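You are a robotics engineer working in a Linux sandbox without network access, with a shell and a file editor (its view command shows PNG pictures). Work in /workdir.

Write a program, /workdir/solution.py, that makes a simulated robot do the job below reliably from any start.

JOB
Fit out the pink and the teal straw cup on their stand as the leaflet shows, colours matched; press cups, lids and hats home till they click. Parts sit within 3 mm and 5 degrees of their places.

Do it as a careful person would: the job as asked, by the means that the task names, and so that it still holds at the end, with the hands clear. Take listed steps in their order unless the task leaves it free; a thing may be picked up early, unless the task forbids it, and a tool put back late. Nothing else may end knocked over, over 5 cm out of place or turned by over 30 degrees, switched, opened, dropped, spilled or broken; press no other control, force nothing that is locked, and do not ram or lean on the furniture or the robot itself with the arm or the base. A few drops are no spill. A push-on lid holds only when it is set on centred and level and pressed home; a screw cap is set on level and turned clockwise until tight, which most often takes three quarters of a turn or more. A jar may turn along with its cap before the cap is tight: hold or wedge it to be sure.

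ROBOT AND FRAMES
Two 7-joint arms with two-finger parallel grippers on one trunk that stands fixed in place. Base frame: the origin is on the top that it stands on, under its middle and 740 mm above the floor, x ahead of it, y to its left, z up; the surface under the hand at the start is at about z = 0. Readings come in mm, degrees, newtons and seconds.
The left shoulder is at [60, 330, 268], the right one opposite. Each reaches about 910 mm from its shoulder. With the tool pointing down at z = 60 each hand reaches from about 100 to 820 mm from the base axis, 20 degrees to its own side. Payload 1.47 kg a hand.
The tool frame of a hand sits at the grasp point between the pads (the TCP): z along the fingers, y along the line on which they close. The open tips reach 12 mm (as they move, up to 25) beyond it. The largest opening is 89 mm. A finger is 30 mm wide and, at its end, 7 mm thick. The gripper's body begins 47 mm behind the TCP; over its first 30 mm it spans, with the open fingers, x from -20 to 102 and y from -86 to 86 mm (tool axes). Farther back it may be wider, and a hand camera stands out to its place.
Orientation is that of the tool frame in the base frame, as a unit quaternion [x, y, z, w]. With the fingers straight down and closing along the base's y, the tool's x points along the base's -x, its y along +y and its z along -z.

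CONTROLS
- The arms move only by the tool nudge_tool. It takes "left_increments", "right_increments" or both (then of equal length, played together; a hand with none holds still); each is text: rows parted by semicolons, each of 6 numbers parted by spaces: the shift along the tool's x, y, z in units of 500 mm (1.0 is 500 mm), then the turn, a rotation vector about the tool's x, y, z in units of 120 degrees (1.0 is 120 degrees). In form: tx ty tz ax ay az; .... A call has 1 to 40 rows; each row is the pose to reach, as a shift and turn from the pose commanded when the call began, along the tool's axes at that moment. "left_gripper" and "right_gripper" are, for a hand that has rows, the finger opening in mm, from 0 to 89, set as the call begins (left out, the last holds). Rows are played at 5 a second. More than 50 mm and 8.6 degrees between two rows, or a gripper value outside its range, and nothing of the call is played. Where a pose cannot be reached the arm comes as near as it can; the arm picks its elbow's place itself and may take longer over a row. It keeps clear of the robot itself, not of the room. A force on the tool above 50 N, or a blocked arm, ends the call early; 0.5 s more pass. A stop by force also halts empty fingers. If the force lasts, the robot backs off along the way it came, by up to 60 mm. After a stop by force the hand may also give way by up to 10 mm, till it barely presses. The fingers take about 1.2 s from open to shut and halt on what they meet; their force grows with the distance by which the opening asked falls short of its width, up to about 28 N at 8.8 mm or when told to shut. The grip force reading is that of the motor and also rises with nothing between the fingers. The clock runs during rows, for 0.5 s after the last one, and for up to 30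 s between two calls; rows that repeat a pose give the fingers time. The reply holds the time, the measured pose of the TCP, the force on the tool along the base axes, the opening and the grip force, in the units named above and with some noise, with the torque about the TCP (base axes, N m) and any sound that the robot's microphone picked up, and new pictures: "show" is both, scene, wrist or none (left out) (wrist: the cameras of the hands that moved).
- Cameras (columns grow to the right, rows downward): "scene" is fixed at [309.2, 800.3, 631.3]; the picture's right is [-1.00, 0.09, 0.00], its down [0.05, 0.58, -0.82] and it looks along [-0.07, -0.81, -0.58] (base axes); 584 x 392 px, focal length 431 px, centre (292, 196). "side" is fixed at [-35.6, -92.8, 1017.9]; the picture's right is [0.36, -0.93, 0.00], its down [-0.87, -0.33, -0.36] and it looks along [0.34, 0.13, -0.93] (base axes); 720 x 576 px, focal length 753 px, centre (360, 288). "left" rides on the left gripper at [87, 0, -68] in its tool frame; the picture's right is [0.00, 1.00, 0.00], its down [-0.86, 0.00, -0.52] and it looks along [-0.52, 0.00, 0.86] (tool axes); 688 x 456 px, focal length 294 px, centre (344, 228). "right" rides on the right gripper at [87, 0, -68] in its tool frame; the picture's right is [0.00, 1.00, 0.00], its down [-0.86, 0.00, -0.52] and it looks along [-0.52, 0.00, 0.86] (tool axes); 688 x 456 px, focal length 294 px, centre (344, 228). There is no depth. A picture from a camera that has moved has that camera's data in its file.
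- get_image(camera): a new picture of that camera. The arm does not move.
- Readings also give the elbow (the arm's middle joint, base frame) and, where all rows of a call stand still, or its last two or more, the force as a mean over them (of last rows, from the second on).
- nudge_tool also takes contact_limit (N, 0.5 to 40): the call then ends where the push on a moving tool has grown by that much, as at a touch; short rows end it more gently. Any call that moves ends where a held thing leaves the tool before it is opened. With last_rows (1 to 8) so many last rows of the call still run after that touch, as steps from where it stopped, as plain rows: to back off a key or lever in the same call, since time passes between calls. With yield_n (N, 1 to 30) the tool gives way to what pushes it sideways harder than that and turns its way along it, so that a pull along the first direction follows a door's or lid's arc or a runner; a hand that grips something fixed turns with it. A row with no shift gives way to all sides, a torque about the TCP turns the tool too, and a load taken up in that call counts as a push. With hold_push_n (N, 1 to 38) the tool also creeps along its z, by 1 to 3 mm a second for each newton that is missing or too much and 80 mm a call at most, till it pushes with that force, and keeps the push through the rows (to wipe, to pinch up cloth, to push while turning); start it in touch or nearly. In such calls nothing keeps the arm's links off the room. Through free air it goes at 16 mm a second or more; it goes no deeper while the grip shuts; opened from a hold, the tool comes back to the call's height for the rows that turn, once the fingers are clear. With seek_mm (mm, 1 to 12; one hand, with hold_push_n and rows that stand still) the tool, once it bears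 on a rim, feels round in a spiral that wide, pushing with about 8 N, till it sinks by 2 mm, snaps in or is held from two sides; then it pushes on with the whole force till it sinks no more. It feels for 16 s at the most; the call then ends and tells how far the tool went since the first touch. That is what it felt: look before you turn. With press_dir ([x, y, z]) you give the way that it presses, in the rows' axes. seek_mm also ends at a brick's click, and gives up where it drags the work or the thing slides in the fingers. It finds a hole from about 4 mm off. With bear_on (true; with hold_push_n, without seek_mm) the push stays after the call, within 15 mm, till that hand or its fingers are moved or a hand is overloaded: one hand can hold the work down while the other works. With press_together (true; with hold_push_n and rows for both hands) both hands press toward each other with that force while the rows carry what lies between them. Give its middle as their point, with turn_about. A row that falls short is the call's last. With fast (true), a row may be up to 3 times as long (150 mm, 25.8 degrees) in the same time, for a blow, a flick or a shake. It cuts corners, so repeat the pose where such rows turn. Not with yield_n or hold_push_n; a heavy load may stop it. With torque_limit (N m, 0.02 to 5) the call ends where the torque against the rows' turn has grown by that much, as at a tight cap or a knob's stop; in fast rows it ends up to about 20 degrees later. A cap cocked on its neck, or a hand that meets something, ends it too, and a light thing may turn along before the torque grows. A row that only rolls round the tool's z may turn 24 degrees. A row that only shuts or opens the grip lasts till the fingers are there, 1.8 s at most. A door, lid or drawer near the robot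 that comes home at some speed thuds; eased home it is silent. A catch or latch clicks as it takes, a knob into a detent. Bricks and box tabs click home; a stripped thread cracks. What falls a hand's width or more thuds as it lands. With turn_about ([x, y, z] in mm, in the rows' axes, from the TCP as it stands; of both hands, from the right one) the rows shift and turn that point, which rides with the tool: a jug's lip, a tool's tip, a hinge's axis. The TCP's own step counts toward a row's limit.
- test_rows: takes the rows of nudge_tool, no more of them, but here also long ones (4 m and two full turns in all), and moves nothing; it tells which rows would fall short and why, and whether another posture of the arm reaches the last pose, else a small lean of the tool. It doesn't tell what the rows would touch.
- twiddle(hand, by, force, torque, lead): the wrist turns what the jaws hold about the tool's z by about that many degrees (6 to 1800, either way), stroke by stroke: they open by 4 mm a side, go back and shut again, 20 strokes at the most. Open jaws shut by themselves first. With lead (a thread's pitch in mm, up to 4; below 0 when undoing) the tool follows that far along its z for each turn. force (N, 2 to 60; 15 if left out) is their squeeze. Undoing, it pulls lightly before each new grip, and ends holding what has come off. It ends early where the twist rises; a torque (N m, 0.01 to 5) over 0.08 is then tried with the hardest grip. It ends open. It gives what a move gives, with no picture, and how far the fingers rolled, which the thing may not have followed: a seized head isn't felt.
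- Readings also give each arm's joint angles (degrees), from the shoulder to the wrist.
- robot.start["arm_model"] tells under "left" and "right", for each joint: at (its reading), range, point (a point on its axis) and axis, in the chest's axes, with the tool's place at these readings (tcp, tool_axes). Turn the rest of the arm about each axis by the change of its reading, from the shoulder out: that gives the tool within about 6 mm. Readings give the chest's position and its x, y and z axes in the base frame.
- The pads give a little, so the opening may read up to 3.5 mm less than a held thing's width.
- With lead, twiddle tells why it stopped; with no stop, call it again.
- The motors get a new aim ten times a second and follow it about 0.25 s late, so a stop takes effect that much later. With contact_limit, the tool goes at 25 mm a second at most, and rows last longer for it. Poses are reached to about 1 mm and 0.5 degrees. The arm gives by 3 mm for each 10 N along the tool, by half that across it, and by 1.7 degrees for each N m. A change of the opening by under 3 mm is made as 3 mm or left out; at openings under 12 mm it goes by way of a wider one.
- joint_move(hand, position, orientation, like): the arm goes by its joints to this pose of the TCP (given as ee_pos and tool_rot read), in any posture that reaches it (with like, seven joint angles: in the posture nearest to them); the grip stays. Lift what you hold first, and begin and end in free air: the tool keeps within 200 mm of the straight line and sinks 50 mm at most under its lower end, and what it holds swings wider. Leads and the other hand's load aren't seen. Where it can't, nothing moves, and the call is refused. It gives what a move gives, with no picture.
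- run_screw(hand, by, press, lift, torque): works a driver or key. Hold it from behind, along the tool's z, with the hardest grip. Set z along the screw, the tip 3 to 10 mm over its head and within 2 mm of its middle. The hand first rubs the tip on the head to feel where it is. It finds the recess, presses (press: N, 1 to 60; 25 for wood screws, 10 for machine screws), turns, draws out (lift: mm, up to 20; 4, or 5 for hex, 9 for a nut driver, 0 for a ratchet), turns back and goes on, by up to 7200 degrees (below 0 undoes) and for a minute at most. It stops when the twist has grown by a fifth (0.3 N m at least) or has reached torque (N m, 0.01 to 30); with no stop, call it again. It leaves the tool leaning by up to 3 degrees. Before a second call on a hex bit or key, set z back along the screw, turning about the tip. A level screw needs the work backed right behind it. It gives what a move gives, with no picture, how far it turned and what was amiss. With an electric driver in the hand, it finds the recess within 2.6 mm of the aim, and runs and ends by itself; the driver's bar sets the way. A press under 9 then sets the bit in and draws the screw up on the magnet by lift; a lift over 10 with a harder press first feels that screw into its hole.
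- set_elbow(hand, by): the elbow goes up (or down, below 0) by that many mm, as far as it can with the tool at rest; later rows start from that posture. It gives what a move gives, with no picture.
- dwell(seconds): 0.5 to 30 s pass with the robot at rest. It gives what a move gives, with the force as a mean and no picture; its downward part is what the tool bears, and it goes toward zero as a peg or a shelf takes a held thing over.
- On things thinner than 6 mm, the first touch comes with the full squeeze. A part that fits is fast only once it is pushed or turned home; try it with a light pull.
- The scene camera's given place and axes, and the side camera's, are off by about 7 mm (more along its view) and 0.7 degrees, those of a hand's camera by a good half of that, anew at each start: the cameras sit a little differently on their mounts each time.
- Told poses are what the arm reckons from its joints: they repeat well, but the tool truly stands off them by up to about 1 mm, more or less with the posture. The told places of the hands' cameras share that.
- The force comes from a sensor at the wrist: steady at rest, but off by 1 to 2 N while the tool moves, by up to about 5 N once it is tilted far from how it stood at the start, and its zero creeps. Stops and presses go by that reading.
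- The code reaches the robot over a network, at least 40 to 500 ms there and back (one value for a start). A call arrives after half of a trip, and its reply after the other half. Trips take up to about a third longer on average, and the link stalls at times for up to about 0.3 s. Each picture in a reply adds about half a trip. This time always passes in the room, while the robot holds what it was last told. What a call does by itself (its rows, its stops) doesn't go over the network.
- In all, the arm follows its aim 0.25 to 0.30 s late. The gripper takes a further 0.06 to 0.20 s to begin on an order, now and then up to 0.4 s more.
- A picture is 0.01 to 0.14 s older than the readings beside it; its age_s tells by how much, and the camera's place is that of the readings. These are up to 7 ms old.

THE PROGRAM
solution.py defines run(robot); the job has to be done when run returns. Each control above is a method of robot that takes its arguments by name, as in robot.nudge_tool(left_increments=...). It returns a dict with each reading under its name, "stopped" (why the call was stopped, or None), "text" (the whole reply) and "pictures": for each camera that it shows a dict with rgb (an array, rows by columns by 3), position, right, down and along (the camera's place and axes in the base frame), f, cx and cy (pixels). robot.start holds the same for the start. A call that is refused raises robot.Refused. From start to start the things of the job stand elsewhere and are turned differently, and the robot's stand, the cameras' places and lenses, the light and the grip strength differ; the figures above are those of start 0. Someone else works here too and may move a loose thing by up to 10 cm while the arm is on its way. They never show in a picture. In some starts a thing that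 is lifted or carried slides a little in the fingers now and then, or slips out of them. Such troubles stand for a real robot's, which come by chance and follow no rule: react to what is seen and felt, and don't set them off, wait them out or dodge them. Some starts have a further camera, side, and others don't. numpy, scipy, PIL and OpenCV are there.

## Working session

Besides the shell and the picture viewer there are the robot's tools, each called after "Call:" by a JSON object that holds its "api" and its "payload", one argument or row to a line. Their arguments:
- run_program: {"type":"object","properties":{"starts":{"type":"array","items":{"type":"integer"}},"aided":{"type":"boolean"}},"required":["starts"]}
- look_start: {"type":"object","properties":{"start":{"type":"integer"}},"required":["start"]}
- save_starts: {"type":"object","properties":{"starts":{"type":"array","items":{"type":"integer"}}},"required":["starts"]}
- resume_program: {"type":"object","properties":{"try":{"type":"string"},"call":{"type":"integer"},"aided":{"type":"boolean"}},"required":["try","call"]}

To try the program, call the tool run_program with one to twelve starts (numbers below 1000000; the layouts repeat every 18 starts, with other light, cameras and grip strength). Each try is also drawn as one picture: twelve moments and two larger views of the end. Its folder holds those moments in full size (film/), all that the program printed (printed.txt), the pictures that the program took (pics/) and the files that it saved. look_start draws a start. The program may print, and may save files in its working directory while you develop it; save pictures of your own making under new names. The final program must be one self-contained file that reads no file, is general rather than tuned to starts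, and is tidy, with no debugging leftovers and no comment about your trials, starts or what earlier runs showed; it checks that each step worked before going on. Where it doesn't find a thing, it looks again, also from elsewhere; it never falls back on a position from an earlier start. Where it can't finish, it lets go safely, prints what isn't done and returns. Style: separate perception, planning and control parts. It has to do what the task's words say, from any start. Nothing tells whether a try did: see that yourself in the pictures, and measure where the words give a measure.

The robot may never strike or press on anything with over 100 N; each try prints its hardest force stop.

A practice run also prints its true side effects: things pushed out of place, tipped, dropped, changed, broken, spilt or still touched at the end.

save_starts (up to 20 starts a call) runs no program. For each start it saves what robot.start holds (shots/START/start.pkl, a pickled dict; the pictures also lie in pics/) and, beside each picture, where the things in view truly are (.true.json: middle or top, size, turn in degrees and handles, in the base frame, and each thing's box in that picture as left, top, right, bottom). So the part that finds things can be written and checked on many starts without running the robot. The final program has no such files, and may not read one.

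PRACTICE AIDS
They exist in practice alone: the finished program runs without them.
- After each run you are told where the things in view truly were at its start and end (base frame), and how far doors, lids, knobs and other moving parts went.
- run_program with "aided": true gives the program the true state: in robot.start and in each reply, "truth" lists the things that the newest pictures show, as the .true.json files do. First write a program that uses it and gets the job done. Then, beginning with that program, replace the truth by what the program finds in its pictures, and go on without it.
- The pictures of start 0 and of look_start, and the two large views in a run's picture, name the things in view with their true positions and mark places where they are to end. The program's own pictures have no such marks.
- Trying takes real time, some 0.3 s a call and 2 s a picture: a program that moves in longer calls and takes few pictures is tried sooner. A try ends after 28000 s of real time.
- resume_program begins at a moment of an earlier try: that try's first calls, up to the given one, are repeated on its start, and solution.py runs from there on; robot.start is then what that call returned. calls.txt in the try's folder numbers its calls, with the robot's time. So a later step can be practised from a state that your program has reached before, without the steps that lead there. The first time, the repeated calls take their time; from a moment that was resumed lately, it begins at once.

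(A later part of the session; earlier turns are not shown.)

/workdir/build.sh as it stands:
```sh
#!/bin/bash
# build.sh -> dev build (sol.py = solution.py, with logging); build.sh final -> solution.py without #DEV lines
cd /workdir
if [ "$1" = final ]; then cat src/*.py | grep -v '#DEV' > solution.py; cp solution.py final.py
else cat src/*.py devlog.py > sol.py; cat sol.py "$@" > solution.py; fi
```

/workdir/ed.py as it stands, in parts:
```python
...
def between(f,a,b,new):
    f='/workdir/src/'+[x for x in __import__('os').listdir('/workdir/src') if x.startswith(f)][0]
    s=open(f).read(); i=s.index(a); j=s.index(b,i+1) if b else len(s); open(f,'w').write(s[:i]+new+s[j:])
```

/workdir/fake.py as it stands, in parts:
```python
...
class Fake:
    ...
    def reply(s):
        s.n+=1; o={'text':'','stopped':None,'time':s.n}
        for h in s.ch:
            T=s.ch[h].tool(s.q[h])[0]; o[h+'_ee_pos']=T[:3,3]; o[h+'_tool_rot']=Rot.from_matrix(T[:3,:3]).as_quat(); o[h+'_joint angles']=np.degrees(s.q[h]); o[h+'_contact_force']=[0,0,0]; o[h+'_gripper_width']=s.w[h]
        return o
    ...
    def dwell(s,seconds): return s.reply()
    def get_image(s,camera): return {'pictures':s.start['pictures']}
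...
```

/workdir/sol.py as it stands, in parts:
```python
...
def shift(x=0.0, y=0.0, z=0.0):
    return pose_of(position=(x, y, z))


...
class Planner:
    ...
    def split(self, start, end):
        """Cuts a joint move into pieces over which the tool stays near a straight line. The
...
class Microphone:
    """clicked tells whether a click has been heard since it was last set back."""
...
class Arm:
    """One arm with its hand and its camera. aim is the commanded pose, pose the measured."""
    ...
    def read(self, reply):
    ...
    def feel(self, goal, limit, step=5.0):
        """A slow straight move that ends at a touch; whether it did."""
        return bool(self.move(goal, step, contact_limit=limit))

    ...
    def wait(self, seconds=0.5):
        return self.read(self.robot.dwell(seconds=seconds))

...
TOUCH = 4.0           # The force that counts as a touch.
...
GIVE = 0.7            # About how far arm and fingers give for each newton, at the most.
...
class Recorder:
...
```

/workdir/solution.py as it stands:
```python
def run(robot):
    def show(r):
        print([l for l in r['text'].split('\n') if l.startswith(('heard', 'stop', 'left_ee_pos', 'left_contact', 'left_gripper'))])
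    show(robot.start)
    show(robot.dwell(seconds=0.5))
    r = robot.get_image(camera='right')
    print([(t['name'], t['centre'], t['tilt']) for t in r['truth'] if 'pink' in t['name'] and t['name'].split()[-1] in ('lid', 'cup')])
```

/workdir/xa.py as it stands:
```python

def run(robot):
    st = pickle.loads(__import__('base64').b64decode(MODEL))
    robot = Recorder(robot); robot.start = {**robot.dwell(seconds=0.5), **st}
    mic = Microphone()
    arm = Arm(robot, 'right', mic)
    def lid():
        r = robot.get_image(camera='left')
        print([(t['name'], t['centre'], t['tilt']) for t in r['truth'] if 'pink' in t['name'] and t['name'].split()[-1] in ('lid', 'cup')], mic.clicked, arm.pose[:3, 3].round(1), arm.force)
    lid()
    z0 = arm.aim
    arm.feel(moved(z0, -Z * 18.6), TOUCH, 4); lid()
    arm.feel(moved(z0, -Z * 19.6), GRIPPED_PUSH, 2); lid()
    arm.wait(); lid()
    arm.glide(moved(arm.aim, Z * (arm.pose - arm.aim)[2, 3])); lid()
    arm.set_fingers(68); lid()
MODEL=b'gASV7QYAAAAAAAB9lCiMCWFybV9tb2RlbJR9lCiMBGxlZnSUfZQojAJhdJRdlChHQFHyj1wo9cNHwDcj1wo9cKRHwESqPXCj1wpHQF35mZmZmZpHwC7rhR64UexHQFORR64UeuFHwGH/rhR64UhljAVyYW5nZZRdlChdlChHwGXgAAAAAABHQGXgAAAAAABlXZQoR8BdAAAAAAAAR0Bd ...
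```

```bash
cd /workdir; grep -B3 -E "contact_limit': (26|33|38)" runs/043_start433/replies.txt | cut -c1-200 | sed -n 1,30p; grep -hE 'pushed' runs/04[03]*/dev.txt | awk '{print $3,$4}' | sort | uniq -c | sort -k2 -n | awk '{printf "%s:%s(%s) ",$2,$3,$1}'; echo; grep -h pressed runs/0[34]*/dev.txt | awk '{print $3, int($(NF-1)+0.5), $NF}' | awk '$2>22 && $2<35' | sort | uniq -c
```

```text
#153 nudge_tool {'left_increments': '1 rows to [-0.7, 0.2, 0.0, -0.0, 0.0, 0.0]'} 295.3 [261.1, 21.9, 185.8] [-0.4, -0.2, -0.3] [0.06, -0.06, 0.0] 61.7 0.1 [25.0, -19.3, 30.3, 141.1, 11.5, 56.3, 47.6]
#154 nudge_tool {'left_increments': '9 rows to [0.0, 0.0, 43.8, -0.0, 0.0, 0.0]', 'contact_limit': 4.0} 297.7 [261.0, 22.4, 141.8] [-0.3, -0.2, -0.4] [0.04, -0.05, 0.0] 61.7 0.1 [24.5, -14.6, 32.1, 14
#155 nudge_tool {'left_increments': '2 rows to [0.0, 0.0, 0.0, 0.0, 0.0, 0.0]', 'left_gripper': 37.8} 299.4 [261.0, 22.2, 142.0] [-0.3, -0.4, -0.1] [0.04, -0.06, 0.0] 48.7 27.8 [24.5, -14.6, 32.1, 145
#156 nudge_tool {'left_increments': '10 rows to [0.0, 0.0, 18.2, 0.0, 0.0, 0.0]', 'contact_limit': 26} 301.9 [262.8, 19.8, 140.2] [-2.0, 0.9, 2.4] [0.11, 0.03, 0.02] 48.7 28.0 [24.2, -13.6, 32.6, 144.
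--
#205 nudge_tool {'left_increments': '1 rows to [-1.2, -0.8, -0.0, -0.0, 0.0, 0.0]'} 367.0 [395.9, 31.1, 185.7] [-0.5, 0.2, -0.3] [0.0, -0.07, 0.01] 62.3 0.0 [37.3, -1.0, 4.3, 125.5, 0.1, 55.5, 26.6]  
#206 nudge_tool {'left_increments': '9 rows to [0.0, 0.0, 43.8, 0.0, -0.0, 0.0]', 'contact_limit': 4.0} 369.4 [395.2, 31.0, 141.5] [-0.3, -0.1, -0.3] [0.04, -0.05, -0.01] 62.3 0.0 [37.2, 2.6, 4.6, 129
#207 nudge_tool {'left_increments': '2 rows to [0.0, 0.0, 0.0, 0.0, 0.0, 0.0]', 'left_gripper': 37.8} 371.0 [395.3, 31.0, 141.7] [-0.2, -0.2, -0.1] [0.03, -0.04, 0.0] 48.7 27.9 [37.2, 2.6, 4.6, 129.1,
#208 nudge_tool {'left_increments': '10 rows to [0.0, 0.0, 18.2, -0.0, -0.0, 0.0]', 'contact_limit': 26} 373.9 [398.7, 29.4, 140.4] [-2.0, 1.5, 2.4] [0.09, 0.07, -0.04] 48.7 27.8 [37.1, 3.2, 4.7, 128.
-1.0:False(1) -0.4:True(1) -0.3:True(1) -0.2:True(3) -0.1:True(3) -0.0:False(1) 0.1:True(5) 0.2:True(3) 0.3:False(1) 0.3:True(4) 0.4:True(8) 0.5:True(5) 0.6:True(10) 0.7:False(1) 0.7:True(5) 0.8:False(1) 0.8:True(5) 0.9:False(4) 0.9:True(6) 1.0:False(3) 1.0:True(3) 1.1:False(1) 1.1:True(2) 1.2:False(2) 1.2:True(2) 1.3:False(5) 1.4:False(1) 1.5:False(2) 1.6:False(2) 1.7:False(5) 1.8:False(1) 1.9:False(2) 2.0:False(2) 2.2:False(3) 2.3:False(1) 2.4:False(1) 3.4:False(1) 3.7:False(3) 3.8:False(1) 4.3:False(1) 4.4:False(1) 4.9:False(2) 5.3:False(4) 5.4:False(1) 5.6:False(2) 5.8:False(1) 5.9:False(3) 6.2:False(3) 6.3:False(3) 6.5:False(1) 6.9:False(1) 7.4:False(2) 7.5:False(1) 7.6:False(1) 7.9:False(1) 
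      1 -0.1 30 True
      1 -0.3 29 True
      1 1.0 24 True
```

```bash
cd /workdir; python - <<'EOF'
s=open('/workdir/xa.py').read()
model=s[s.index('MODEL='):]
open('/workdir/xa.py','w').write('''
def run(robot):
    st = pickle.loads(__import__('base64').b64decode(MODEL))
    robot = Recorder(robot); robot.start = {**robot.dwell(seconds=0.5), **st}
    mic = Microphone()
    arm = Arm(robot, 'left', mic)
    def lid():
        r = robot.get_image(camera='right')
        print([(t['centre'], t['tilt']) for t in r['truth'] if 'pink' in t['name'] and t['name'].split()[-1] in ('lid',)], mic.clicked, arm.pose[:3, 3].round(1), arm.force)
    z0 = arm.aim
    arm.feel(z0 @ shift(z=34), TOUCH, STEP); lid()
    arm.feel(arm.aim @ shift(z=GIVE * 26), 26, 2); lid()
    arm.wait(); lid()
STEP=1.0
'''+model)
EOF
./build.sh xa.py
```

```text
(no output)
```

Call:
{"api": "resume_program", "payload": {
  "try": "044_start435",
  "call": 410,
  "aided": true
}}

```text
start 435: the program ran to its end; ended at 823 s after 7 calls; force stops 0; side effects: sc lid pink is still touched; picture: runs/048_start435/film.png
truly, at the start (base frame, mm): white cup stand middle [289.0, 3.0, 13.0], turned 173.0 degrees; pink cup boot middle [243.0, -195.0, 21.0], turned -90.0 degrees; pink handle ring middle [413.0, -220.0, 40.0], turned -90.0 degrees; pink straw middle [418.0, -360.0, 91.0], turned -90.0 degrees; snowflake charm middle [238.0, -270.0, 21.0], turned -90.0 degrees; teal cup boot middle [225.0, 256.0, 21.0], turned -103.0 degrees; teal handle ring middle [320.0, 180.0, 31.0], turned -17.0 degrees; teal straw middle [434.0, 376.0, 91.0], turned -103.0 degrees; snowflake charm middle [238.0, 330.0, 21.0], turned -103.0 degrees; pink glitter cup middle [329.0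, -304.0, 35.0], turned -8.0 degrees; pink cup lid middle [329.0, -218.0, 17.0], turned 11.0 degrees; pink straw hat middle [238.0, -345.0, 22.0], turned -90.0 degrees; teal glitter cup middle [322.0, 364.0, 35.0], turned -47.0 degrees; teal cup lid middle [314.0, 281.0, 17.0], turned -103.0 degrees; teal straw hat middle [374.0, 283.0, 15.0], turned -162.0 degrees; pink parts board middle [328.0, -270.0, 32.0], turned -90.0 degrees
truly, at the end (base frame, mm): white cup stand middle [289.0, 3.0, 13.0], turned 173.0 degrees; pink cup boot middle [357.0, -5.0, 29.0], turned -112.0 degrees; pink handle ring middle [357.0, -5.0, 100.0], turned -7.0 degrees; pink straw middle [418.0, -360.0, 91.0], turned -90.0 degrees; snowflake charm middle [238.0, -270.0, 21.0], turned -90.0 degrees; teal cup boot middle [222.0, 10.0, 29.0], turned -140.0 degrees; teal handle ring middle [222.0, 10.0, 100.0], turned -7.0 degrees; teal straw middle [434.0, 376.0, 91.0], turned -103.0 degrees; snowflake charm middle [238.0, 330.0, 21.0], turned -103.0 degrees; pink glitter cup middle [357.0, -5.0, 78.0], turned -136.0 degrees; pink cup lid middle [358.0, -5.0, 138.0], turned 3.0 degrees; pink straw hat middle [238.0, -345.0, 22.0], turned -90.0 degrees; teal glitter cup middle [222.0, 10.0, 78.0], turned 65.0 degrees; teal cup lid middle [314.0, 281.0, 17.0], turned -103.0 degrees; teal straw hat middle [374.0, 283.0, 15.0], turned -162.0 degrees; leaflet middle [592.0, -103.0, 133.0], turned -84.0 degrees
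[([358.0, -5.0, 138.0], 0)] True [358.5  -4.3 172. ] [ 0.3 -0.2  1.1]
[([358.0, -5.0, 138.0], 0)] True [360.4  -7.8 172. ] [ 0.7 -1.2  1.6]
[([358.0, -5.0, 138.0], 0)] True [359.9  -7.4 171.7] [ 0.8 -0.6  2.3]
```

```bash
cd /workdir; cat > e1.py <<'EOF'
from ed import *
between('60','class Microphone:','class Arm:','''class Microphone:
    """clicked tells whether a catch has been heard to take since it was last set back, and
    none to pop open after that."""
    clicked = False

    def listen(self, reply):
        for line in reply['text'].splitlines():
            if line.startswith('heard'):
                for sound in re.findall(r'snap|click|pop', line):
                    self.clicked = sound != 'pop'
        return reply


''')
EOF
python e1.py; cat src/00_head.py; cat src/50_planning.py
```

```text
"""Fits out the pink and the teal straw cup on their stand.

Sections: geometry, models, perception, planning, control, the job.
Lengths are in mm, forces in N, angles in radians unless a name says degrees.
A pose is a 4 x 4 matrix in the base frame.
"""
from contextlib import suppress
from copy import copy
from dataclasses import dataclass, field, replace
from functools import cached_property, lru_cache
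from itertools import cycle, islice, product

import cv2
import numpy as np
from scipy import ndimage
from scipy.sparse import csgraph
from scipy.spatial import cKDTree
from scipy.spatial.transform import Rotation


# =====================================================================================
# Planning
# =====================================================================================

SWIVELS = (0, 30, 60, -30)
DETOURS = np.array([(0, 0, 50), (0, 0, 110), (0, 0, 180), (-70, 0, 10), (-70, 0, 60), (80, 0, 60)])
RISKY = 20.0   # The cost of what will most likely fail.
JOINT_WEIGHTS = np.array([1.0, 1.0, 0.8, 0.8, 0.5, 0.5, 0.3])


class NoWay(Exception):
    """No safe motion was found for what was asked."""


@dataclass
class Way:
    """A posture up in free air, the tool pose straight under it, and the posture at the end."""
    posture: np.ndarray
    tool: np.ndarray
    last_posture: np.ndarray


def cheapest(costs, most):
    """The indices of the least of the finite costs, in their order."""
    return np.argsort(costs)[:min(most, np.isfinite(costs).sum())]


def laden_spheres(opening, load=None):
    """Spheres round a hand and what it holds, in the tool frame."""
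    spheres = hand_spheres(opening)
    spheres[-len(PALM_SPHERES):, 3] += 4
    if load is None:
        return spheres
    points = apply(load.grip, load.shape.surface(6.0))
    return np.vstack([spheres, np.c_[points, np.zeros(len(points))]])


def lowest(tools, spheres):
    return (apply(tools, spheres[:, :3])[..., 2] - spheres[:, 3]).min(-1)


def camera_tool(eye, target, roll):
    """The tool pose that puts the hand's camera at the eye, looking at the target."""
    along = unit(np.subtract(target, eye))
    right = np.cross(along, Z) if along[2] > -0.9 else -Y + along * along[1]
    right = unit(right)
    camera = pose_of(np.array([right, np.cross(along, right), along]).T, eye)
    return camera @ turn(Z, roll) @ inverse(CAMERA_MOUNT)


class Planner:
    """Finds postures and routes that keep one arm, its hand and its load clear.
    It reckons with the given opening of the fingers, else with the present one."""

    def __init__(self, world, arm, other, opening=None):
        self.world, self.arm, self.other, self.opening = world, arm, other, opening
        self.random = np.random.default_rng(0)

    def hand_gaps(self, tools, spheres, skip=()):
        """The least distance from spheres in the tool frame to the things, for each tool pose."""
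        return self.world.gaps(apply(tools, spheres[:, :3]), spheres[:, 3], skip).min(-1)

    def arm_gaps(self, postures, load=None):
        """The least distance from the arm to the things, the room and the rest of the robot.
        An elbow that is thrown far back needs leeway: the robot may set it well aside."""
        chain = self.arm.chain
        links = chain.links(postures)
        centres, radii = chain.sphere_centres(links), chain.spheres[:, 3]
        free = chain.owners >= 1
        gaps = self.world.gaps(centres[:, free], radii[free]).min(1)
        leeway = 55 * ramp(np.degrees(-postures[:, 1]), 50, 80)
        wall_gaps = (centres[..., 1] - radii).min(1) - self.world.right_wall - leeway
        hand = coarse_hand(self.opening or self.arm.opening, load)
        centres = np.hstack([centres, apply(links[:, 7] @ chain.rest_tool, hand[:, :3])])
        radii, owners = np.r_[radii, hand[:, 3]], np.r_[chain.owners, np.full(len(hand), 7)]

        def least(moving, others, other_radii):
            apart = centres[:, moving, None] - others[..., None, :, :]
            apart = np.sqrt(np.einsum('...i,...i', apart, apart))
            return (apart - radii[moving, None] - other_radii).min((1, 2))

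        fixed = np.vstack([MAST_SPHERES, self.other.room()])
        trunk, forearm = owners <= 3, owners == 4
        return np.min([gaps, wall_gaps, least(owners >= 3, fixed[:, :3], fixed[:, 3]) - 10,
                       least(owners >= 5, centres[:, trunk], radii[trunk]),
                       least(owners >= 7, centres[:, forearm], radii[forearm])], axis=0)

    def posture_options(self, tools):
        """Postures for each tool pose, and their costs, infinite for those that will not do."""
        options, valid = self.arm.chain.solutions(tools, SWIVELS)
        costs = np.full(valid.shape, np.inf)
        if valid.any():
            found = options[valid]
            gaps = self.arm_gaps(found)
            room = np.degrees(self.arm.chain.joint_room(found))
            wrist_not_bent_down = np.exp(-(np.degrees(found[:, 5]).clip(0) / 16) ** 2)
            cost = (6 * np.exp(-gaps / 15) + 6 * np.exp(-room / 8) + 3 * wrist_not_bent_down
                    + 0.3 * np.abs(found - self.arm.posture) @ JOINT_WEIGHTS
                    + 0.4 * np.abs(found[:, 4]))
            costs[valid] = np.where(gaps > 12, cost, np.inf)
        return options, costs

    def postures(self, tools):
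        """The best posture for each tool pose, and its cost, infinite where there is none."""
        options, costs = self.posture_options(tools)
        rows, best = np.arange(len(tools)), costs.argmin(1)
        return options[rows, best], costs[rows, best] + RISKY * self.crowding(tools)

    def from_foot(self, points):
        """The level offsets of points from the foot of the arm."""
        return (points - self.arm.chain.points[0]) * [1, 1, 0]

    def crowding(self, tools, opening=None):
        """How likely the robot is to refuse its hand this near to the foot of the arm."""
        hand = hand_spheres(opening or self.opening or self.arm.opening)
        foot = FOOT_SPHERES[:, :3] + self.arm.chain.points[0] * [1, 1, 0]
        apart = np.linalg.norm(apply(tools, hand[:, :3])[:, :, None] - foot, axis=-1)
        return ramp((apart - hand[:, 3:] - FOOT_SPHERES[:, 3]).min((1, 2)), 9, -6)

    def glide(self, posture, *tools):
        """The posture after straight tool moves through these poses, or None if unsafe."""
        chain, passed = self.arm.chain, [posture]
        for goal in tools:
            for tool in line_between(chain.tool(passed[-1])[0], goal, 25.0):
                reached, miss = chain.solve(passed[-1][None], tool[None], 6)
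                if miss[0] > 0.5 or np.abs(reached[0] - passed[-1]).max() > np.radians(22):
                    return None
                passed.append(reached[0])
        passed = np.array(passed)
        if chain.joint_room(passed).min() < np.radians(3) or self.arm_gaps(passed).min() < 6:
            return None
        return passed[-1]

    def above(self, tool, spheres):
        """The pose over this one at which the hand may travel."""
        rise = max(0.0, self.world.safe_height + 25 - lowest(tool, spheres))
        return moved(tool, Z * rise)

    def way_down(self, posture, tools, spheres):
        """The way from the travelling height through these tool poses, or None. It ends in the
        given posture if that can be reached so, else it starts in the best one that will do."""
        top = self.above(tools[0], spheres)
        gaps = self.hand_gaps(np.linspace(tools[0], top, 9), spheres)
        if gaps.min() < min(gaps[0] - 1, 8):
            return None
        high = self.glide(posture, *tools[-2::-1], top)
        if high is not None:
            return Way(high, tools[0], posture)
        (options,), (costs,) = self.posture_options(top[None])
        distinct = np.unique(costs.round(2), return_index=True)[1]
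        for high in options[distinct[cheapest(costs[distinct], 6)]]:
            posture = self.glide(high, *tools)
            if posture is not None:
                return Way(high, tools[0], posture)
        return None

    def viewpoints(self, tools, costs):
        """Yields ways to the best of these tool poses, first those that are easy to get to."""
        spheres = laden_spheres(self.arm.opening, self.arm.load)
        costs = np.where(self.hand_gaps(tools, spheres) > 20, costs, np.inf)
        order, hard = cheapest(costs, 360), []
        for first in range(0, len(order), 60):
            batch = order[first:first + 60]
            postures, efforts = self.postures(tools[batch])
            folded_up = ramp(np.degrees(postures[:, 3]), 160, 175)
            totals = (efforts + costs[batch] + RISKY * folded_up
                      + 0.4 * np.abs(postures - self.arm.posture) @ JOINT_WEIGHTS)
            for best in cheapest(totals, 6):
                way = self.way_down(postures[best], [tools[batch[best]]], spheres)
                if way is not None and self.route(way.posture, spreads=(0,)):
                    yield way
                elif way is not None:
                    hard.append(way)
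        yield from hard

    def overhead(self, eye, target):
        rolls = np.arange(-60, 61, 15)
        nearby = [(0, 0, 0), (-25, 0, 0), (25, 0, 0), (0, -30, 0), (0, 30, 0), (0, 0, 40)]
        tools = np.vstack([camera_tool(np.add(eye, off), target, 180 + rolls) for off in nearby])
        return self.viewpoints(tools, np.add.outer(np.linalg.norm(nearby, axis=1) / 15,
                                                  np.abs(rolls) / 50).ravel())

    def sidelong(self, target, other_eye, skip):
        """Ways to look from the side at a point and at what the other hand holds there,
        unlike the view from the other eye."""
        azimuths, rises, distances = np.array(list(product(
            np.radians(np.arange(0, 360, 15)), np.radians([22, 34, 48]), (200, 245, 300)))).T
        ways = np.c_[np.cos(rises) * np.cos(azimuths), np.cos(rises) * np.sin(azimuths),
                     np.sin(rises)]
        sights = target + ways[:, None] * np.arange(45, 200, 12)[:, None]
        robot = self.other.spheres()
        gaps = np.minimum(self.world.gaps(sights, skip=skip).min(1),
                          (np.linalg.norm(sights[:, :, None] - robot[:, :3], axis=-1)
                           - robot[:, 3]).min((1, 2)))
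        costs = 6 * np.exp(-np.maximum(gaps, -10) / 10) + (distances - 200) / 50 + rises
        other_way = unit(other_eye - target)
        costs += 3 * (ways @ other_way) ** 4 + 3 * (unit(ways[:, :2]) @ unit(other_way[:2])) ** 4
        costs += 1.5 * (1 - ways[:, 1] * np.sign(self.arm.chain.points[0, 1]))
        eyes, load = target + ways * distances[:, None], self.other.load
        if load is not None:
            points = apply(load.pose, self.random.choice(load.shape.edges.point, 60))
            costs += [9 * screened(points, eye, robot).mean() ** 2 for eye in eyes]
        rolls = np.array([0, 180, 135, 225, 90, 270])
        tools = np.vstack([camera_tool(eye, target, rolls) for eye in eyes])
        return self.viewpoints(tools, np.add.outer(costs, [0, 0, 0.3, 0.3, 0.5, 0.5]).ravel())

    def gaps(self, postures):
        tools = self.arm.chain.tool(postures)
        spheres = laden_spheres(self.arm.opening, self.arm.load)
        return np.min([self.arm_gaps(postures, self.arm.load), self.hand_gaps(tools, spheres),
                       lowest(tools, spheres) - self.world.safe_height], axis=0)

    def route(self, goal, spreads=(0, 10, 18, 28, 40)):
        """Postures to pass through, by joint moves, from the present one to the goal; none if
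        there is no clear route. Detours are drawn at random, with these spreads in degrees."""
        chain, ends = self.arm.chain, np.array([self.arm.posture, goal])
        end_gaps = self.gaps(ends)
        nodes, needs = list(ends), list(np.minimum(end_gaps - 2, 20))
        direct = np.linspace(*ends, 3)
        offered = np.vstack([chain.solve(direct, moved(chain.tool(direct), detour), 12)[0]
                             for detour in DETOURS])
        seeds, blocked, free = offered, set(), set()
        for spread in spreads:
            if spread:
                first, second = seeds[self.random.integers(len(seeds), size=(2, 90))]
                offered = (first + self.random.random((90, 1)) * (second - first)
                           + np.radians(spread) * self.random.normal(size=(90, 7)))
            usable = (chain.joint_room(offered) > np.radians(4)) & (self.gaps(offered) > 20)
            nodes += list(offered[usable][:25])
            needs += [18.0] * (len(nodes) - len(needs))
            path = self.search(np.array(nodes), needs, blocked, free)
            if path is not None:
                return [stop for a, b in zip(path, path[1:]) for stop in self.split(a, b)]
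        return []

    def search(self, nodes, needs, blocked, free):
        """The shortest clear path from node 0 to node 1; edges are checked when wanted."""
        lengths = np.linalg.norm((nodes[:, None] - nodes) * JOINT_WEIGHTS, axis=-1) + 0.25
        for _ in range(60):
            for a, b in blocked:
                lengths[a, b] = lengths[b, a] = np.inf
            before = csgraph.dijkstra(lengths, indices=1, return_predecessors=True)[1]
            if before[0] < 0:
                return None
            path = [0]
            while path[-1] != 1:
                path.append(before[path[-1]])
            for a, b in zip(path, path[1:]):
                if (a, b) not in free and not self.edge_clear(nodes[[a, b]], needs[a], needs[b]):
                    blocked.add((a, b))
                    break
                free.add((a, b))
            else:
                return nodes[path]
        return None

    def edge_clear(self, ends, need_first, need_last):
        count = int(np.abs(ends[1] - ends[0]) @ (600, 600, 450, 450, 280, 280, 130) / 16) + 3
        travel = np.linspace(0, 1, count)
        needs = np.min([need_first + 0.6 * np.arange(count), np.full(count, 18.0),
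                        need_last + 0.6 * np.arange(count)[::-1]], axis=0)
        postures = ends[0] + travel[:, None] * (ends[1] - ends[0])
        coarse = slice(2, None, 5)
        return ((self.gaps(postures[coarse]) >= needs[coarse]).all()
                and (self.gaps(postures) >= needs).all())

    def split(self, start, end):
        """Cuts a joint move into pieces over which the tool stays near a straight line. The
        robot evens out the tilting of a load with its elbow, so that is kept even, too."""
        tools = self.arm.chain.tool(np.linspace(start, end, 9))
        places, ups = tools[:, :3, 3], tools[:, 2, :3]
        bulge = np.linalg.norm(places - np.linspace(places[0], places[-1], 9), axis=1).max()
        sink = min(places[0, 2], places[-1, 2]) - places[:, 2].min()
        sway = degrees_between(ups, np.linspace(ups[0], ups[-1], 9)).max()
        if bulge < 120 and sink < 30 and (sway < 4 or self.arm.load is None):
            return [end]
        middle = (start + end) / 2
        return self.split(start, middle) + self.split(middle, end)
```

```bash
cd /workdir; cat src/55_grasps.py
```

```text
PITCHES = (0, *(sign * pitch for pitch in (8, 15, 22, *range(30, 151, 15)) for sign in (1, -1)))
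STAND_OFF = 45.0      # From where the hand last looks at a part to where it shuts on it.
HOVER = 18.0          # From the mouth of a fit to where a part is lined up with it.
SLACKS = (3, 7, 12)   # How far over its place a part that does not click may be let go.
PUT_DOWN_TILTS = {'ring': (58, 95), 'straw': (90,), 'charm': (0,), 'hat': (0, 106)}
NEAREST_SPOT = 130.0  # The least x at which a part may be left.
RELEASE = 9.0         # How far the fingers open to let go.


@dataclass
class Grasp:
    """How to take a part. hold is the tool's pose in the part's frame."""
    cost: float
    pinch: Pinch
    hold: np.ndarray
    opening: float
    posture: np.ndarray = None
    way: Way = None


@lru_cache(maxsize=500)
def pad_layouts(kind, pinch, pitch):
    """Tool poses, pitched from the part's axis, that lay the pads on a pinch; their costs."""
    tip, span = tip_depth(pinch.width), pinch.top - pinch.bottom
    centres = np.linspace(pinch.bottom, pinch.top, 2 * int(np.ceil(span / 13)) + 1)[1::2]
    offsets = (0, -4, 4, -8, 8, -11, 11) if pitch and pinch.spread < 8 else (0,)
    tools = np.array([shift(z=centre) @ turn(Y, 180 + pitch) @ shift(-aside, 0, depth - tip)
                      for centre in centres for aside in offsets
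                      for depth in (1, 2, 3, 4, 5.5, 7.5, 10, 14, 19)])
    lines = np.array([np.linspace((x, 0, pinch.bottom), (x, 0, pinch.top), 41)
                      for x in (-pinch.spread, pinch.spread)])
    x, _, z = np.moveaxis(apply(inverse(tools)[:, None], lines), -1, 0)
    within = np.min([PAD_HALF_WIDTH - np.abs(x), tip - z, z - tip + PAD_LENGTH], axis=(0, 2))
    length = (within > 0).mean(1) * span
    costs = 4 * np.maximum(1 - length / min(span, 24), 0) + 4 * np.exp(-within.max(1) / 2.5)
    if kind.name == 'cup' and pitch:
        middle = (lines[0, :, 2] * (within > 0)).sum(1) / np.maximum((within > 0).sum(1), 1)
        costs += np.abs(middle - kind.shape.middle[2]) / 20
    usable = length > 0.4 * min(span, 24)
    return tools[usable], costs[usable] + pinch.cost


def makeshift_pinches(part):
    """Level pinches on a part as it lies, wherever its two outermost points face each other."""
    points, pinches = apply(part.pose, part.shape.edges.point), []
    for facing in turn(Z, np.arange(0, 180, 15)):
        seen = apply(inverse(facing), points)
        ends = np.array([seen[out > out.max() - 0.3].mean(0) for out in (-seen[:, 1], seen[:, 1])])
        aside, width, _ = np.abs(ends[1] - ends[0])
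        frame = inverse(part.pose) @ facing @ shift(*ends.mean(0)[:2], ends[:, 2].min())
        if width < FULL_OPENING - 12 and aside < min(width / 2, 15):
            pinches.append(Pinch(width, -1, 1, (0, 180), frame, 4 * aside / width, aside / 2, True))
    return pinches


def hooks(tool, opening, part):
    """Whether fingers that rise straight up from this pose would catch on a part."""
    spheres = finger_spheres(opening)
    centres = apply(np.linspace(tool, moved(tool, Z * 60), 16), spheres[:, :3])
    gaps = np.array([(part.distance(each) - spheres[:, 3]).min() for each in centres])
    return gaps.min() < min(gaps[0], 0) - 2


def tightness(gaps, least):
    """The cost of coming so near to something."""
    return np.where(gaps > least, 2.5 * np.exp(-np.maximum(gaps - least, 0) / 1.5), np.inf)


def awkwardness(tools):
    """A leaning tool is worse than an upright one, above all with one finger the lower."""
    return (degrees_between(tools[:, :3, 2], -Z) / 70) ** 2 + 6 * tools[:, 2, 1] ** 2


class GraspPlanner:
    """Finds how one arm can take a part by one pinch and bring it to one of its goals without
    letting go. The part has to come down onto the goal from entry above it."""

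    def __init__(self, planner, part, pinch, goals, entry):
        self.part, self.pinch, self.goals, self.entry = part, pinch, goals, entry
        self.kind = KINDS[part.name]
        self.openings = np.minimum(pinch.width + np.array([18, 12, 7]), FULL_OPENING)
        self.planner = Planner(planner.world, planner.arm, planner.other, self.openings[0])
        self.all_round = not (self.kind.period or pinch.makeshift)
        self.slacks = [slack for slack in SLACKS
                       if not entry or (slack <= entry / 3 and not self.kind.purchase)]

    def offers(self, pitch, shunned):
        """For each azimuth at this pitch the best grasp, the cheapest first."""
        layouts, layout_costs = pad_layouts(self.kind, self.pinch, pitch)
        frames = self.pinch.frame @ turn(Z, self.pinch.azimuths)
        offers, place_costs = [], None
        for frame in frames[(self.part.pose @ frames @ layouts[0])[:, 2, 2] < 0.1]:
            holds = frame @ layouts
            costs, openings = self.pick_costs(holds)
            if not np.isfinite(costs).any():
                continue
            if place_costs is None or not self.all_round:
                place_costs = self.place_costs(self.squared(holds))[0].min(0)
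            costs += layout_costs + place_costs + abs(pitch) / 45
            costs += sum(4 * (np.linalg.norm(holds[0, :3, :3] - other.hold[:3, :3]) < 0.6)
                         for other in shunned)
            best = costs.argmin()
            if np.isfinite(costs[best]):
                offers.append(Grasp(costs[best], self.pinch, holds[best], openings[best]))
        if offers:
            tools = self.part.pose @ np.array([offer.hold for offer in offers])
            postures, efforts = self.planner.postures(tools)
            for offer, posture, effort in zip(offers, postures, efforts + awkwardness(tools)):
                offer.posture, offer.cost = posture, offer.cost + effort
        return sorted(offers, key=lambda offer: offer.cost)

    def squared(self, holds):
        """Holds on a round part, turned about its axis till they close along its y."""
        if not self.all_round:
            return holds
        return turn(Z, np.degrees(np.arctan2(holds[..., 0, 1], holds[..., 1, 1]))) @ holds

    def own_gaps(self, holds, spheres):
        """The least distance from spheres on the tool to the part itself."""
        centres = apply(holds, spheres[:, :3])
        distances = self.part.shape.distance(centres.reshape(-1, 3)).reshape(centres.shape[:-1])
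        return (distances - spheres[:, 3]).min(-1)

    def pick_costs(self, holds):
        """For each hold the cost of reaching it where the part lies, and the opening to use."""
        planner, tools, skip = self.planner, self.part.pose @ holds, (self.part,)
        palm = np.vstack([PALM_SPHERES, (0, 0, -52, 5)])
        costs = np.where(self.own_gaps(holds, palm) > 8, 0.0, np.inf)
        costs += tightness(planner.hand_gaps(tools, laden_spheres(self.pinch.width), skip), 0.6)
        eyes = (tools @ shift(z=-STAND_OFF) @ CAMERA_MOUNT)[:, :3, 3]
        sights = np.linspace(self.part.middle, eyes, 12)[1:]
        costs += 2 * (planner.world.gaps(sights, skip=skip).min(0) < 1)
        usable = np.flatnonzero(np.isfinite(costs))
        options = np.full((3, len(holds)), np.inf)
        for option, opening, narrowness in zip(options, self.openings, (0, 0.4, 1.5)):
            if len(usable):
                spheres = np.vstack([carried(shift(z=-back), laden_spheres(opening))
                                     for back in (0, STAND_OFF)])
                gaps = np.minimum(planner.hand_gaps(tools[usable], spheres, skip),
                                  self.own_gaps(holds[usable], spheres))
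                option[usable] = (narrowness + tightness(gaps, 1.5)
                                  + 8 * planner.crowding(tools[usable], opening))
        return costs + options.min(0), self.openings[options.argmin(0)]

    def place_costs(self, holds, least=1.0):
        """The cost of letting go at each goal with each hold, and a posture for each goal."""
        tools, width = self.goals[:, None] @ holds, self.pinch.width
        spheres = np.vstack([laden_spheres(width), laden_spheres(width + RELEASE)])
        own_gaps = self.own_gaps(holds, laden_spheres(width + RELEASE))
        costs = np.inf
        for slack in (0, *self.slacks):
            gaps = self.planner.hand_gaps(moved(tools, Z * slack), spheres, (self.part,))
            costs = np.minimum(costs, 6 * slack / max(self.entry, 10)
                               + tightness(np.minimum(gaps, own_gaps), least))
            if (gaps > least + 2).all():
                break
        postures = np.zeros((len(self.goals), 7))
        usable = np.flatnonzero(np.isfinite(costs).any(1))
        if len(usable):
            samples = tools[usable, costs[usable].argmin(1)]
            postures[usable], efforts = self.planner.postures(samples)
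            costs[usable] += (efforts + awkwardness(samples))[:, None]
        return costs, postures

    def laden(self, hold):
        return laden_spheres(self.pinch.width, replace(self.part, grip=inverse(hold)))

    def deliveries(self, hold, least=1.0):
        """Yields ways down to over a goal with the part in this hold, the best first."""
        hold = self.squared(hold)
        costs, postures = self.place_costs(hold[None], least)
        for goal in cheapest(costs[:, 0], 6):
            last = self.goals[goal] @ hold
            way = self.planner.way_down(
                postures[goal], [moved(last, Z * (self.entry + HOVER)), last], self.laden(hold))
            if way is not None:
                yield way

    def find_way(self, grasp):
        """Whether the arm can come to the part, lift it, and come down with it at a goal."""
        planner, tool, laden = self.planner, self.part.pose @ grasp.hold, self.laden(grasp.hold)
        grasp.way = planner.way_down(grasp.posture, [tool @ shift(z=-STAND_OFF), tool],
                                     laden_spheres(grasp.opening))
        if grasp.way is None:
            return False
        lift = line_between(tool, planner.above(tool, laden), 12.0)
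        gaps = planner.hand_gaps(np.array([tool, *lift]), laden, (self.part,))
        return (gaps.min() > min(gaps[0], 0) - 2
                and planner.glide(grasp.way.last_posture, lift[-1]) is not None
                and any(self.deliveries(grasp.hold)))


def best_grasp(planners, shunned):
    """The best grasp whose ways are free, if possible unlike the shunned ones; or None."""
    best, bound = None, np.inf
    groups = [(planner.pinch.cost + abs(pitch) / 45 + 3, planner, pitch)
              for planner, pitch in product(planners, PITCHES)]
    for least_cost, planner, pitch in sorted(groups, key=lambda group: group[0]):
        if least_cost > bound:
            break
        for grasp in planner.offers(pitch, shunned)[:5]:
            if grasp.cost < bound and planner.find_way(grasp):
                best, bound = grasp, grasp.cost
    return best


def roomier(planner, part):
    """The level shifts that would slide a part to where it has more room, each with its gain."""
    world, points = planner.world, apply(part.pose, part.shape.surface(6.0)) + Z * 1.5
    across = level_y(part.pose)[:3, 1]
    ways = unit(turn(Z, np.arange(0, 360, 15))[:, :3, :3] @ (across * [1, 1, 0]))
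    shifts = np.vstack([ways * length for length in (35, 65, 95)])
    passed = np.linspace(0, shifts, 10, axis=1)[:, :, None] + points
    gaps, ends = world.gaps(passed, skip=(part,)).min(2), passed[:, (0, -1)]
    room = sum(world.gaps(ends + Z * rise, skip=(part,)).mean(2) for rise in (25, 90))
    room += np.minimum(np.linalg.norm(planner.from_foot(ends), axis=-1).mean(2), 170)
    gains = room[:, 1] - room[:, 0]
    usable = ((gaps.min(1) > np.minimum(gaps[:, 0], 0) - 0.5) & (gains > 4)
              & (part.middle[0] + shifts[:, 0] > NEAREST_SPOT))
    return shifts[usable], gains[usable]


def shoves(planner, part):
    """Yields ways down to beside a part, and on along the stroke by which the shut fingers
    push it to where it has more room."""
    spheres, points = laden_spheres(0), apply(part.pose, part.shape.edges.point)
    leans = np.vstack(turn(Z, np.arange(0, 360, 30))[:, None]
                      @ turn(Y, (180, 160, 200, 140, 220, 125)))
    lows = apply(leans, spheres[:, :3]) - Z * spheres[:, 3:]
    toes = [low[low[:, 2] < low[:, 2].min() + 1].mean(0) for low in lows]
    poised = moved(leans, np.r_[part.middle[:2], part.underside + 3] - toes)
    offers = []
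    for motion, gain in zip(*roomier(planner, part)):
        behind = unit(motion) * (((points - part.middle) @ unit(motion)).min() - 22)
        starts, stroke = moved(poised, behind), motion + unit(motion) * 12
        gaps = np.min([planner.hand_gaps(starts, spheres)]
                      + [planner.hand_gaps(moved(starts, step), spheres, (part,))
                         for step in np.linspace(0, stroke, 8)], axis=0)
        crowding = np.max([planner.crowding(moved(starts, step))
                           for step in (Z * 45, 0 * Z, stroke / 4, stroke / 2)], axis=0)
        costs = (tightness(gaps, 1.0) + awkwardness(starts) + RISKY * crowding
                 + 3 * (1 - np.abs(starts[:, :3, 1] @ unit(motion))) - gain / 8)
        offers += [(cost, start, moved(start, stroke))
                   for cost, start in zip(costs, starts) if np.isfinite(cost)]
    for _, start, end in sorted(offers, key=lambda offer: offer[0])[:60]:
        (posture,), (cost,) = planner.postures(end[None])
        way = planner.way_down(posture, [start, end], spheres) if cost < RISKY else None
        if way is not None:
            yield way


def turns_of(kind, pose):
    """The poses in which a part looks as it does in this one."""
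    return pose @ turn(Z, np.arange(0, 360, kind.period or 15))


def place_of(kind, colour, stack):
    """Where a part belongs, going by where its mate is now."""
    stand, mate = stack['stand'].pose, stack[kind.mate].pose
    if kind.mate == 'stand':
        return stand @ shift(SEAT_OFFSETS[colour], 0, STAND_TOP + kind.seat)
    place = mate @ shift(z=kind.seat - KINDS[kind.mate].seat)
    if kind.name == 'charm':
        top = mate @ shift(z=STRAW.high[2])
        place = shift(*(top[:2, 3] + place[:2, 3]) / 2, place[2, 3])
    return place @ turn(Z, heading(stand) - heading(place))


def mouth_of(kind, colour, stack):
    """The point just over where a part enters its fit."""
    return apply(place_of(kind, colour, stack), [Z * (kind.entry + 5)])[0]


def upright_place(kind, stack):
    """Where a part belongs on the axis of a cup."""
    return shift(*stack['cup'].pose[:2, 3], STAND_TOP + kind.seat)


def pressing_tool(kind, place, poised=False):
    """The tool pose with the finger tips on a part's purchase, or poised clear above the part."""
    height = kind.shape.high[2] + 27 if poised else kind.purchase.height
    return place @ shift(z=height + tip_depth(kind.purchase.opening)) @ turn(Y, 180)


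def nearest_turn(kind, place, pose):
    """Of the poses that are as good as place, the one that is turned least from pose."""
    yaw = heading(inverse(place) @ pose)
    return place @ turn(Z, yaw - (wrapped(yaw, kind.period) if kind.period else 0))


def free_spot(world, part, side):
    """The middle of a flat and empty patch of the table or a board, on an arm's side."""
    cell = 5.0
    x, y = np.mgrid[NEAREST_SPOT:520:cell, -520:520:cell]
    heights = np.array([4, 11, 16, 22, 40, 55, 90])
    points = np.stack(np.broadcast_arrays(x[..., None], y[..., None], heights), -1)
    filled = world.gaps(points, skip=(part,)) < 2.5
    clear = ~filled[..., 1:].any(-1)
    room = cell * sum(ndimage.distance_transform_edt(np.pad(clear & level, 1))[1:-1, 1:-1]
                      for level in (filled[..., 0], ~filled[..., 0]))
    merit = (np.minimum(room, part.shape.reach + 45)
             - 0.08 * np.hypot(x - 340, y - (250 if side == 'left' else -220)))
    best = np.unravel_index(merit.argmax(), merit.shape)
    return x[best], y[best], BOARD_TOP * filled[best][0]


def as_it_lies(world, part, side):
    """The poses on a free spot in which a part leans as it does now."""
    return (shift(*free_spot(world, part, side)) @ turn(Z, np.arange(0, 360, 30))
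            @ moved(part.pose, -np.r_[part.middle[:2], part.underside]))


def resting_places(world, part, side):
    """Yields sets of poses in which a part can be put down for a while, the handiest first."""
    kind = KINDS[part.name]
    for board in world.named('board'):
        if part.name == 'ring' and board.colour == part.colour:
            post = board.pose @ shift(*board.shape.solids[1].centre[:2], 12)
            yield post @ turn(Z, np.arange(0, 360, 15))
    spot = shift(*free_spot(world, part, side))
    for tilt in PUT_DOWN_TILTS.get(part.name, (0, 90)):
        pose = rest_poses(kind, tilt, 0.0)[0]
        if not tilt:
            yield turns_of(kind, spot @ pose)
            continue
        pose = pose if kind.period else level_y(pose)
        yield np.vstack([spot @ turn(Z, np.arange(0, 360, 30)) @ pose @ roll
                         for roll in turn(Z, (0, 180))])
```

```bash
cd /workdir && cat src/00_head.py && grep -n "class Microphone" -A45 src/60_control.py && diff <(cat src_v13/60_control.py) src/60_control.py
```

```text
"""Fits out the pink and the teal straw cup on their stand.

Sections: geometry, models, perception, planning, control, the job.
Lengths are in mm, forces in N, angles in radians unless a name says degrees.
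A pose is a 4 x 4 matrix in the base frame.
"""
from contextlib import suppress
from copy import copy
from dataclasses import dataclass, field, replace
from functools import cached_property, lru_cache
from itertools import cycle, islice, product

import cv2
import numpy as np
from scipy import ndimage
from scipy.sparse import csgraph
from scipy.spatial import cKDTree
from scipy.spatial.transform import Rotation

14:class Microphone:
15-    """clicked tells whether a catch has been heard to take since it was last set back, and
16-    none to pop open after that."""
17-    clicked = False
18-
19-    def listen(self, reply):
20-        for line in reply['text'].splitlines():
21-            if line.startswith('heard'):
22-                for sound in re.findall(r'snap|click|pop', line):
23-                    self.clicked = sound != 'pop'
24-        return reply
25-
26-
27-class Arm:
28-    """One arm with its hand and its camera. aim is the commanded pose, pose the measured."""
29-
30-    def __init__(self, robot, side, microphone):
31-        self.robot, self.side, self.microphone = robot, side, microphone
32-        self.chain = Chain(robot.start['arm_model'][side], robot.start['chest position'], side)
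33-        self.lens, self.load = Lens(), None
34-        self.stroke = (0.0,)    # The shifts along z for which room is to be kept.
35-        self.read(robot.start)
36-        self.aim, self.opening = self.pose, self.width
37-
38-    def read(self, reply):
39-        def value(name):
40-            return np.array(reply[f'{self.side}_{name}'], float)
41-
42-        self.pose = pose_of(Rotation.from_quat(value('tool_rot')).as_matrix(), value('ee_pos'))
43-        self.posture = np.radians(value('joint angles'))
44-        self.force, self.width = value('contact_force'), float(value('gripper_width'))
45-        if 'commanded pose is now the measured one' in reply['text']:
46-            self.aim = self.pose
47-        if self.load is not None:
48-            self.load.pose = self.pose @ self.load.grip
49-        for line in reply['text'].splitlines():
50-            if line.startswith(f'the {self.side} ') and 'leant on' in line:
51-                print(f'Warning: {line}.')
52-        return self.microphone.listen(reply)
53-
54-    def link_spheres(self):
55-        centres = self.chain.sphere_centres(self.chain.links(self.posture))[0]
56-        return np.c_[centres, self.chain.spheres[:, 3]]
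57-
58-    def spheres(self):
59-        return np.vstack([self.link_spheres(), carried(self.pose, hand_spheres(self.width))])
15c15,16
<     """clicked tells whether a click has been heard since it was last set back."""
---
>     """clicked tells whether a catch has been heard to take since it was last set back, and
>     none to pop open after that."""
19,20c20,23
<         self.clicked |= any(line.startswith('heard') and ('snap' in line or 'click' in line)
<                             for line in reply['text'].splitlines())
---
>         for line in reply['text'].splitlines():
>             if line.startswith('heard'):
>                 for sound in re.findall(r'snap|click|pop', line):
>                     self.clicked = sound != 'pop'
```

```bash
cd /workdir && sed -i 's/^from contextlib import suppress$/import re\nfrom contextlib import suppress/' src/00_head.py && head -12 src/00_head.py && ./build.sh final && python chk.py; ls; grep -h '^heard' $(find . -name replies.txt) | sed 's/[0-9.]\+/N/g' | sort | uniq -c | sort -rn | head -30; grep -n "clicked" src/*.py
```

```text
"""Fits out the pink and the teal straw cup on their stand.

Sections: geometry, models, perception, planning, control, the job.
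Lengths are in mm, forces in N, angles in radians unless a name says degrees.
A pose is a 4 x 4 matrix in the base frame.
"""
import re
from contextlib import suppress
from copy import copy
from dataclasses import dataclass, field, replace
from functools import cached_property, lru_cache
from itertools import cycle, islice, product
lines 3059 long []
unused []
unbound set()
a.txt
b.txt
ba.py
base.py
bl.py
bl2.py
boot0.pkl
boot1.pkl
bound.pkl
build.sh
chk.py
dev.txt
dev_close.py
dev_collect.py
devlog.py
dims.py
drops.py
drops2.py
dv.py
e1.py
e2.py
ed.py
fake.py
felts.py
final.py
final_v12.py
final_v13.py
flips.py
geo0.py
mkres.py
mont.py
moves.py
o0.txt
o1.txt
ov.py
pics
pr.py
rect.py
refus.py
rp.py
runs
shots
slides.py
sol.py
sol_034.py
sol_old.py
sol_prev.py
solution.py
src
src_v1
src_v10
src_v11
src_v12
src_v13
src_v2
src_v3
src_v4
src_v5
src_v6
src_v7
src_v8
src_v9
start0
t.py
t1.py
t183.py
t184.py
t196.py
t2.py
t205.py
t211.py
t361.py
t383.py
t383b.py
t428.py
t_kin.py
tast.py
tboard.py
tboot.py
tboot2.py
tboot3.py
tcup.py
tdet.py
tdrop.py
tflip.py
tflip2.py
tflip3.py
tfoot.py
tfoot2.py
tl2.py
tl3.py
tl4.py
tlean.py
tlid.py
tline.py
tn2.py
tn3.py
tn4.py
tn5.py
tnear.py
tplan.py
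tr.py
tr2.py
tsurvey.py
tw.py
tw2.py
tw3.py
tw4.py
tw5.py
twall.py
twall2.py
twatch.py
tyaw.py
tyaw2.py
v
x1.py
x2.py
x3.py
x4.py
xa.py
xdrop.py
xelb.py
xfoot.py
xj.py
xp.py
xres.py
xs.py
src/60_control.py:15:    """clicked tells whether a catch has been heard to take since it was last set back, and
src/60_control.py:17:    clicked = False
src/60_control.py:23:                    self.clicked = sound != 'pop'
src/70_work.py:157:        note('pushed', round(self.height_over(goal), 1), self.arm.microphone.clicked)  #DEV
src/70_work.py:174:            if self.arm.microphone.clicked or height < min(kind.entry / 2, 15) and not missed:
src/70_work.py:210:            note('pressed', (arm.pose - pressing_tool(kind, place))[2, 3].round(1), arm.force, arm.width, arm.microphone.clicked)  #DEV
src/80_job.py:169:        stack, things, clicked = self.stacks[colour], self.world.things, self.microphone.clicked
src/80_job.py:177:        note('in place?', part, _true(part), found, clicked)  #DEV
src/80_job.py:178:        if found.support > (CLICKED_SUPPORT if clicked else GOOD_SUPPORT):
src/80_job.py:180:            if clicked or sits_right(part, nearest_turn(kind, place, part.pose)):
src/80_job.py:272:        self.microphone.clicked = False
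src/80_job.py:366:        """Raises a Mishap unless the views show the part at its place. One that has clicked
src/80_job.py:368:        kind, stack, clicked = KINDS[part.name], self.stacks[colour], self.microphone.clicked
src/80_job.py:373:        if found.refutes(CLICKED_SUPPORT if clicked else LEAST_SUPPORT):
src/80_job.py:375:        if not clicked and not sits_right(part, place):
src/80_job.py:396:            if not self.microphone.clicked:
src/80_job.py:398:        if not self.microphone.clicked:
src/80_job.py:427:        self.microphone.clicked, reason = False, f'the {kind.name} could not be taken well'
```

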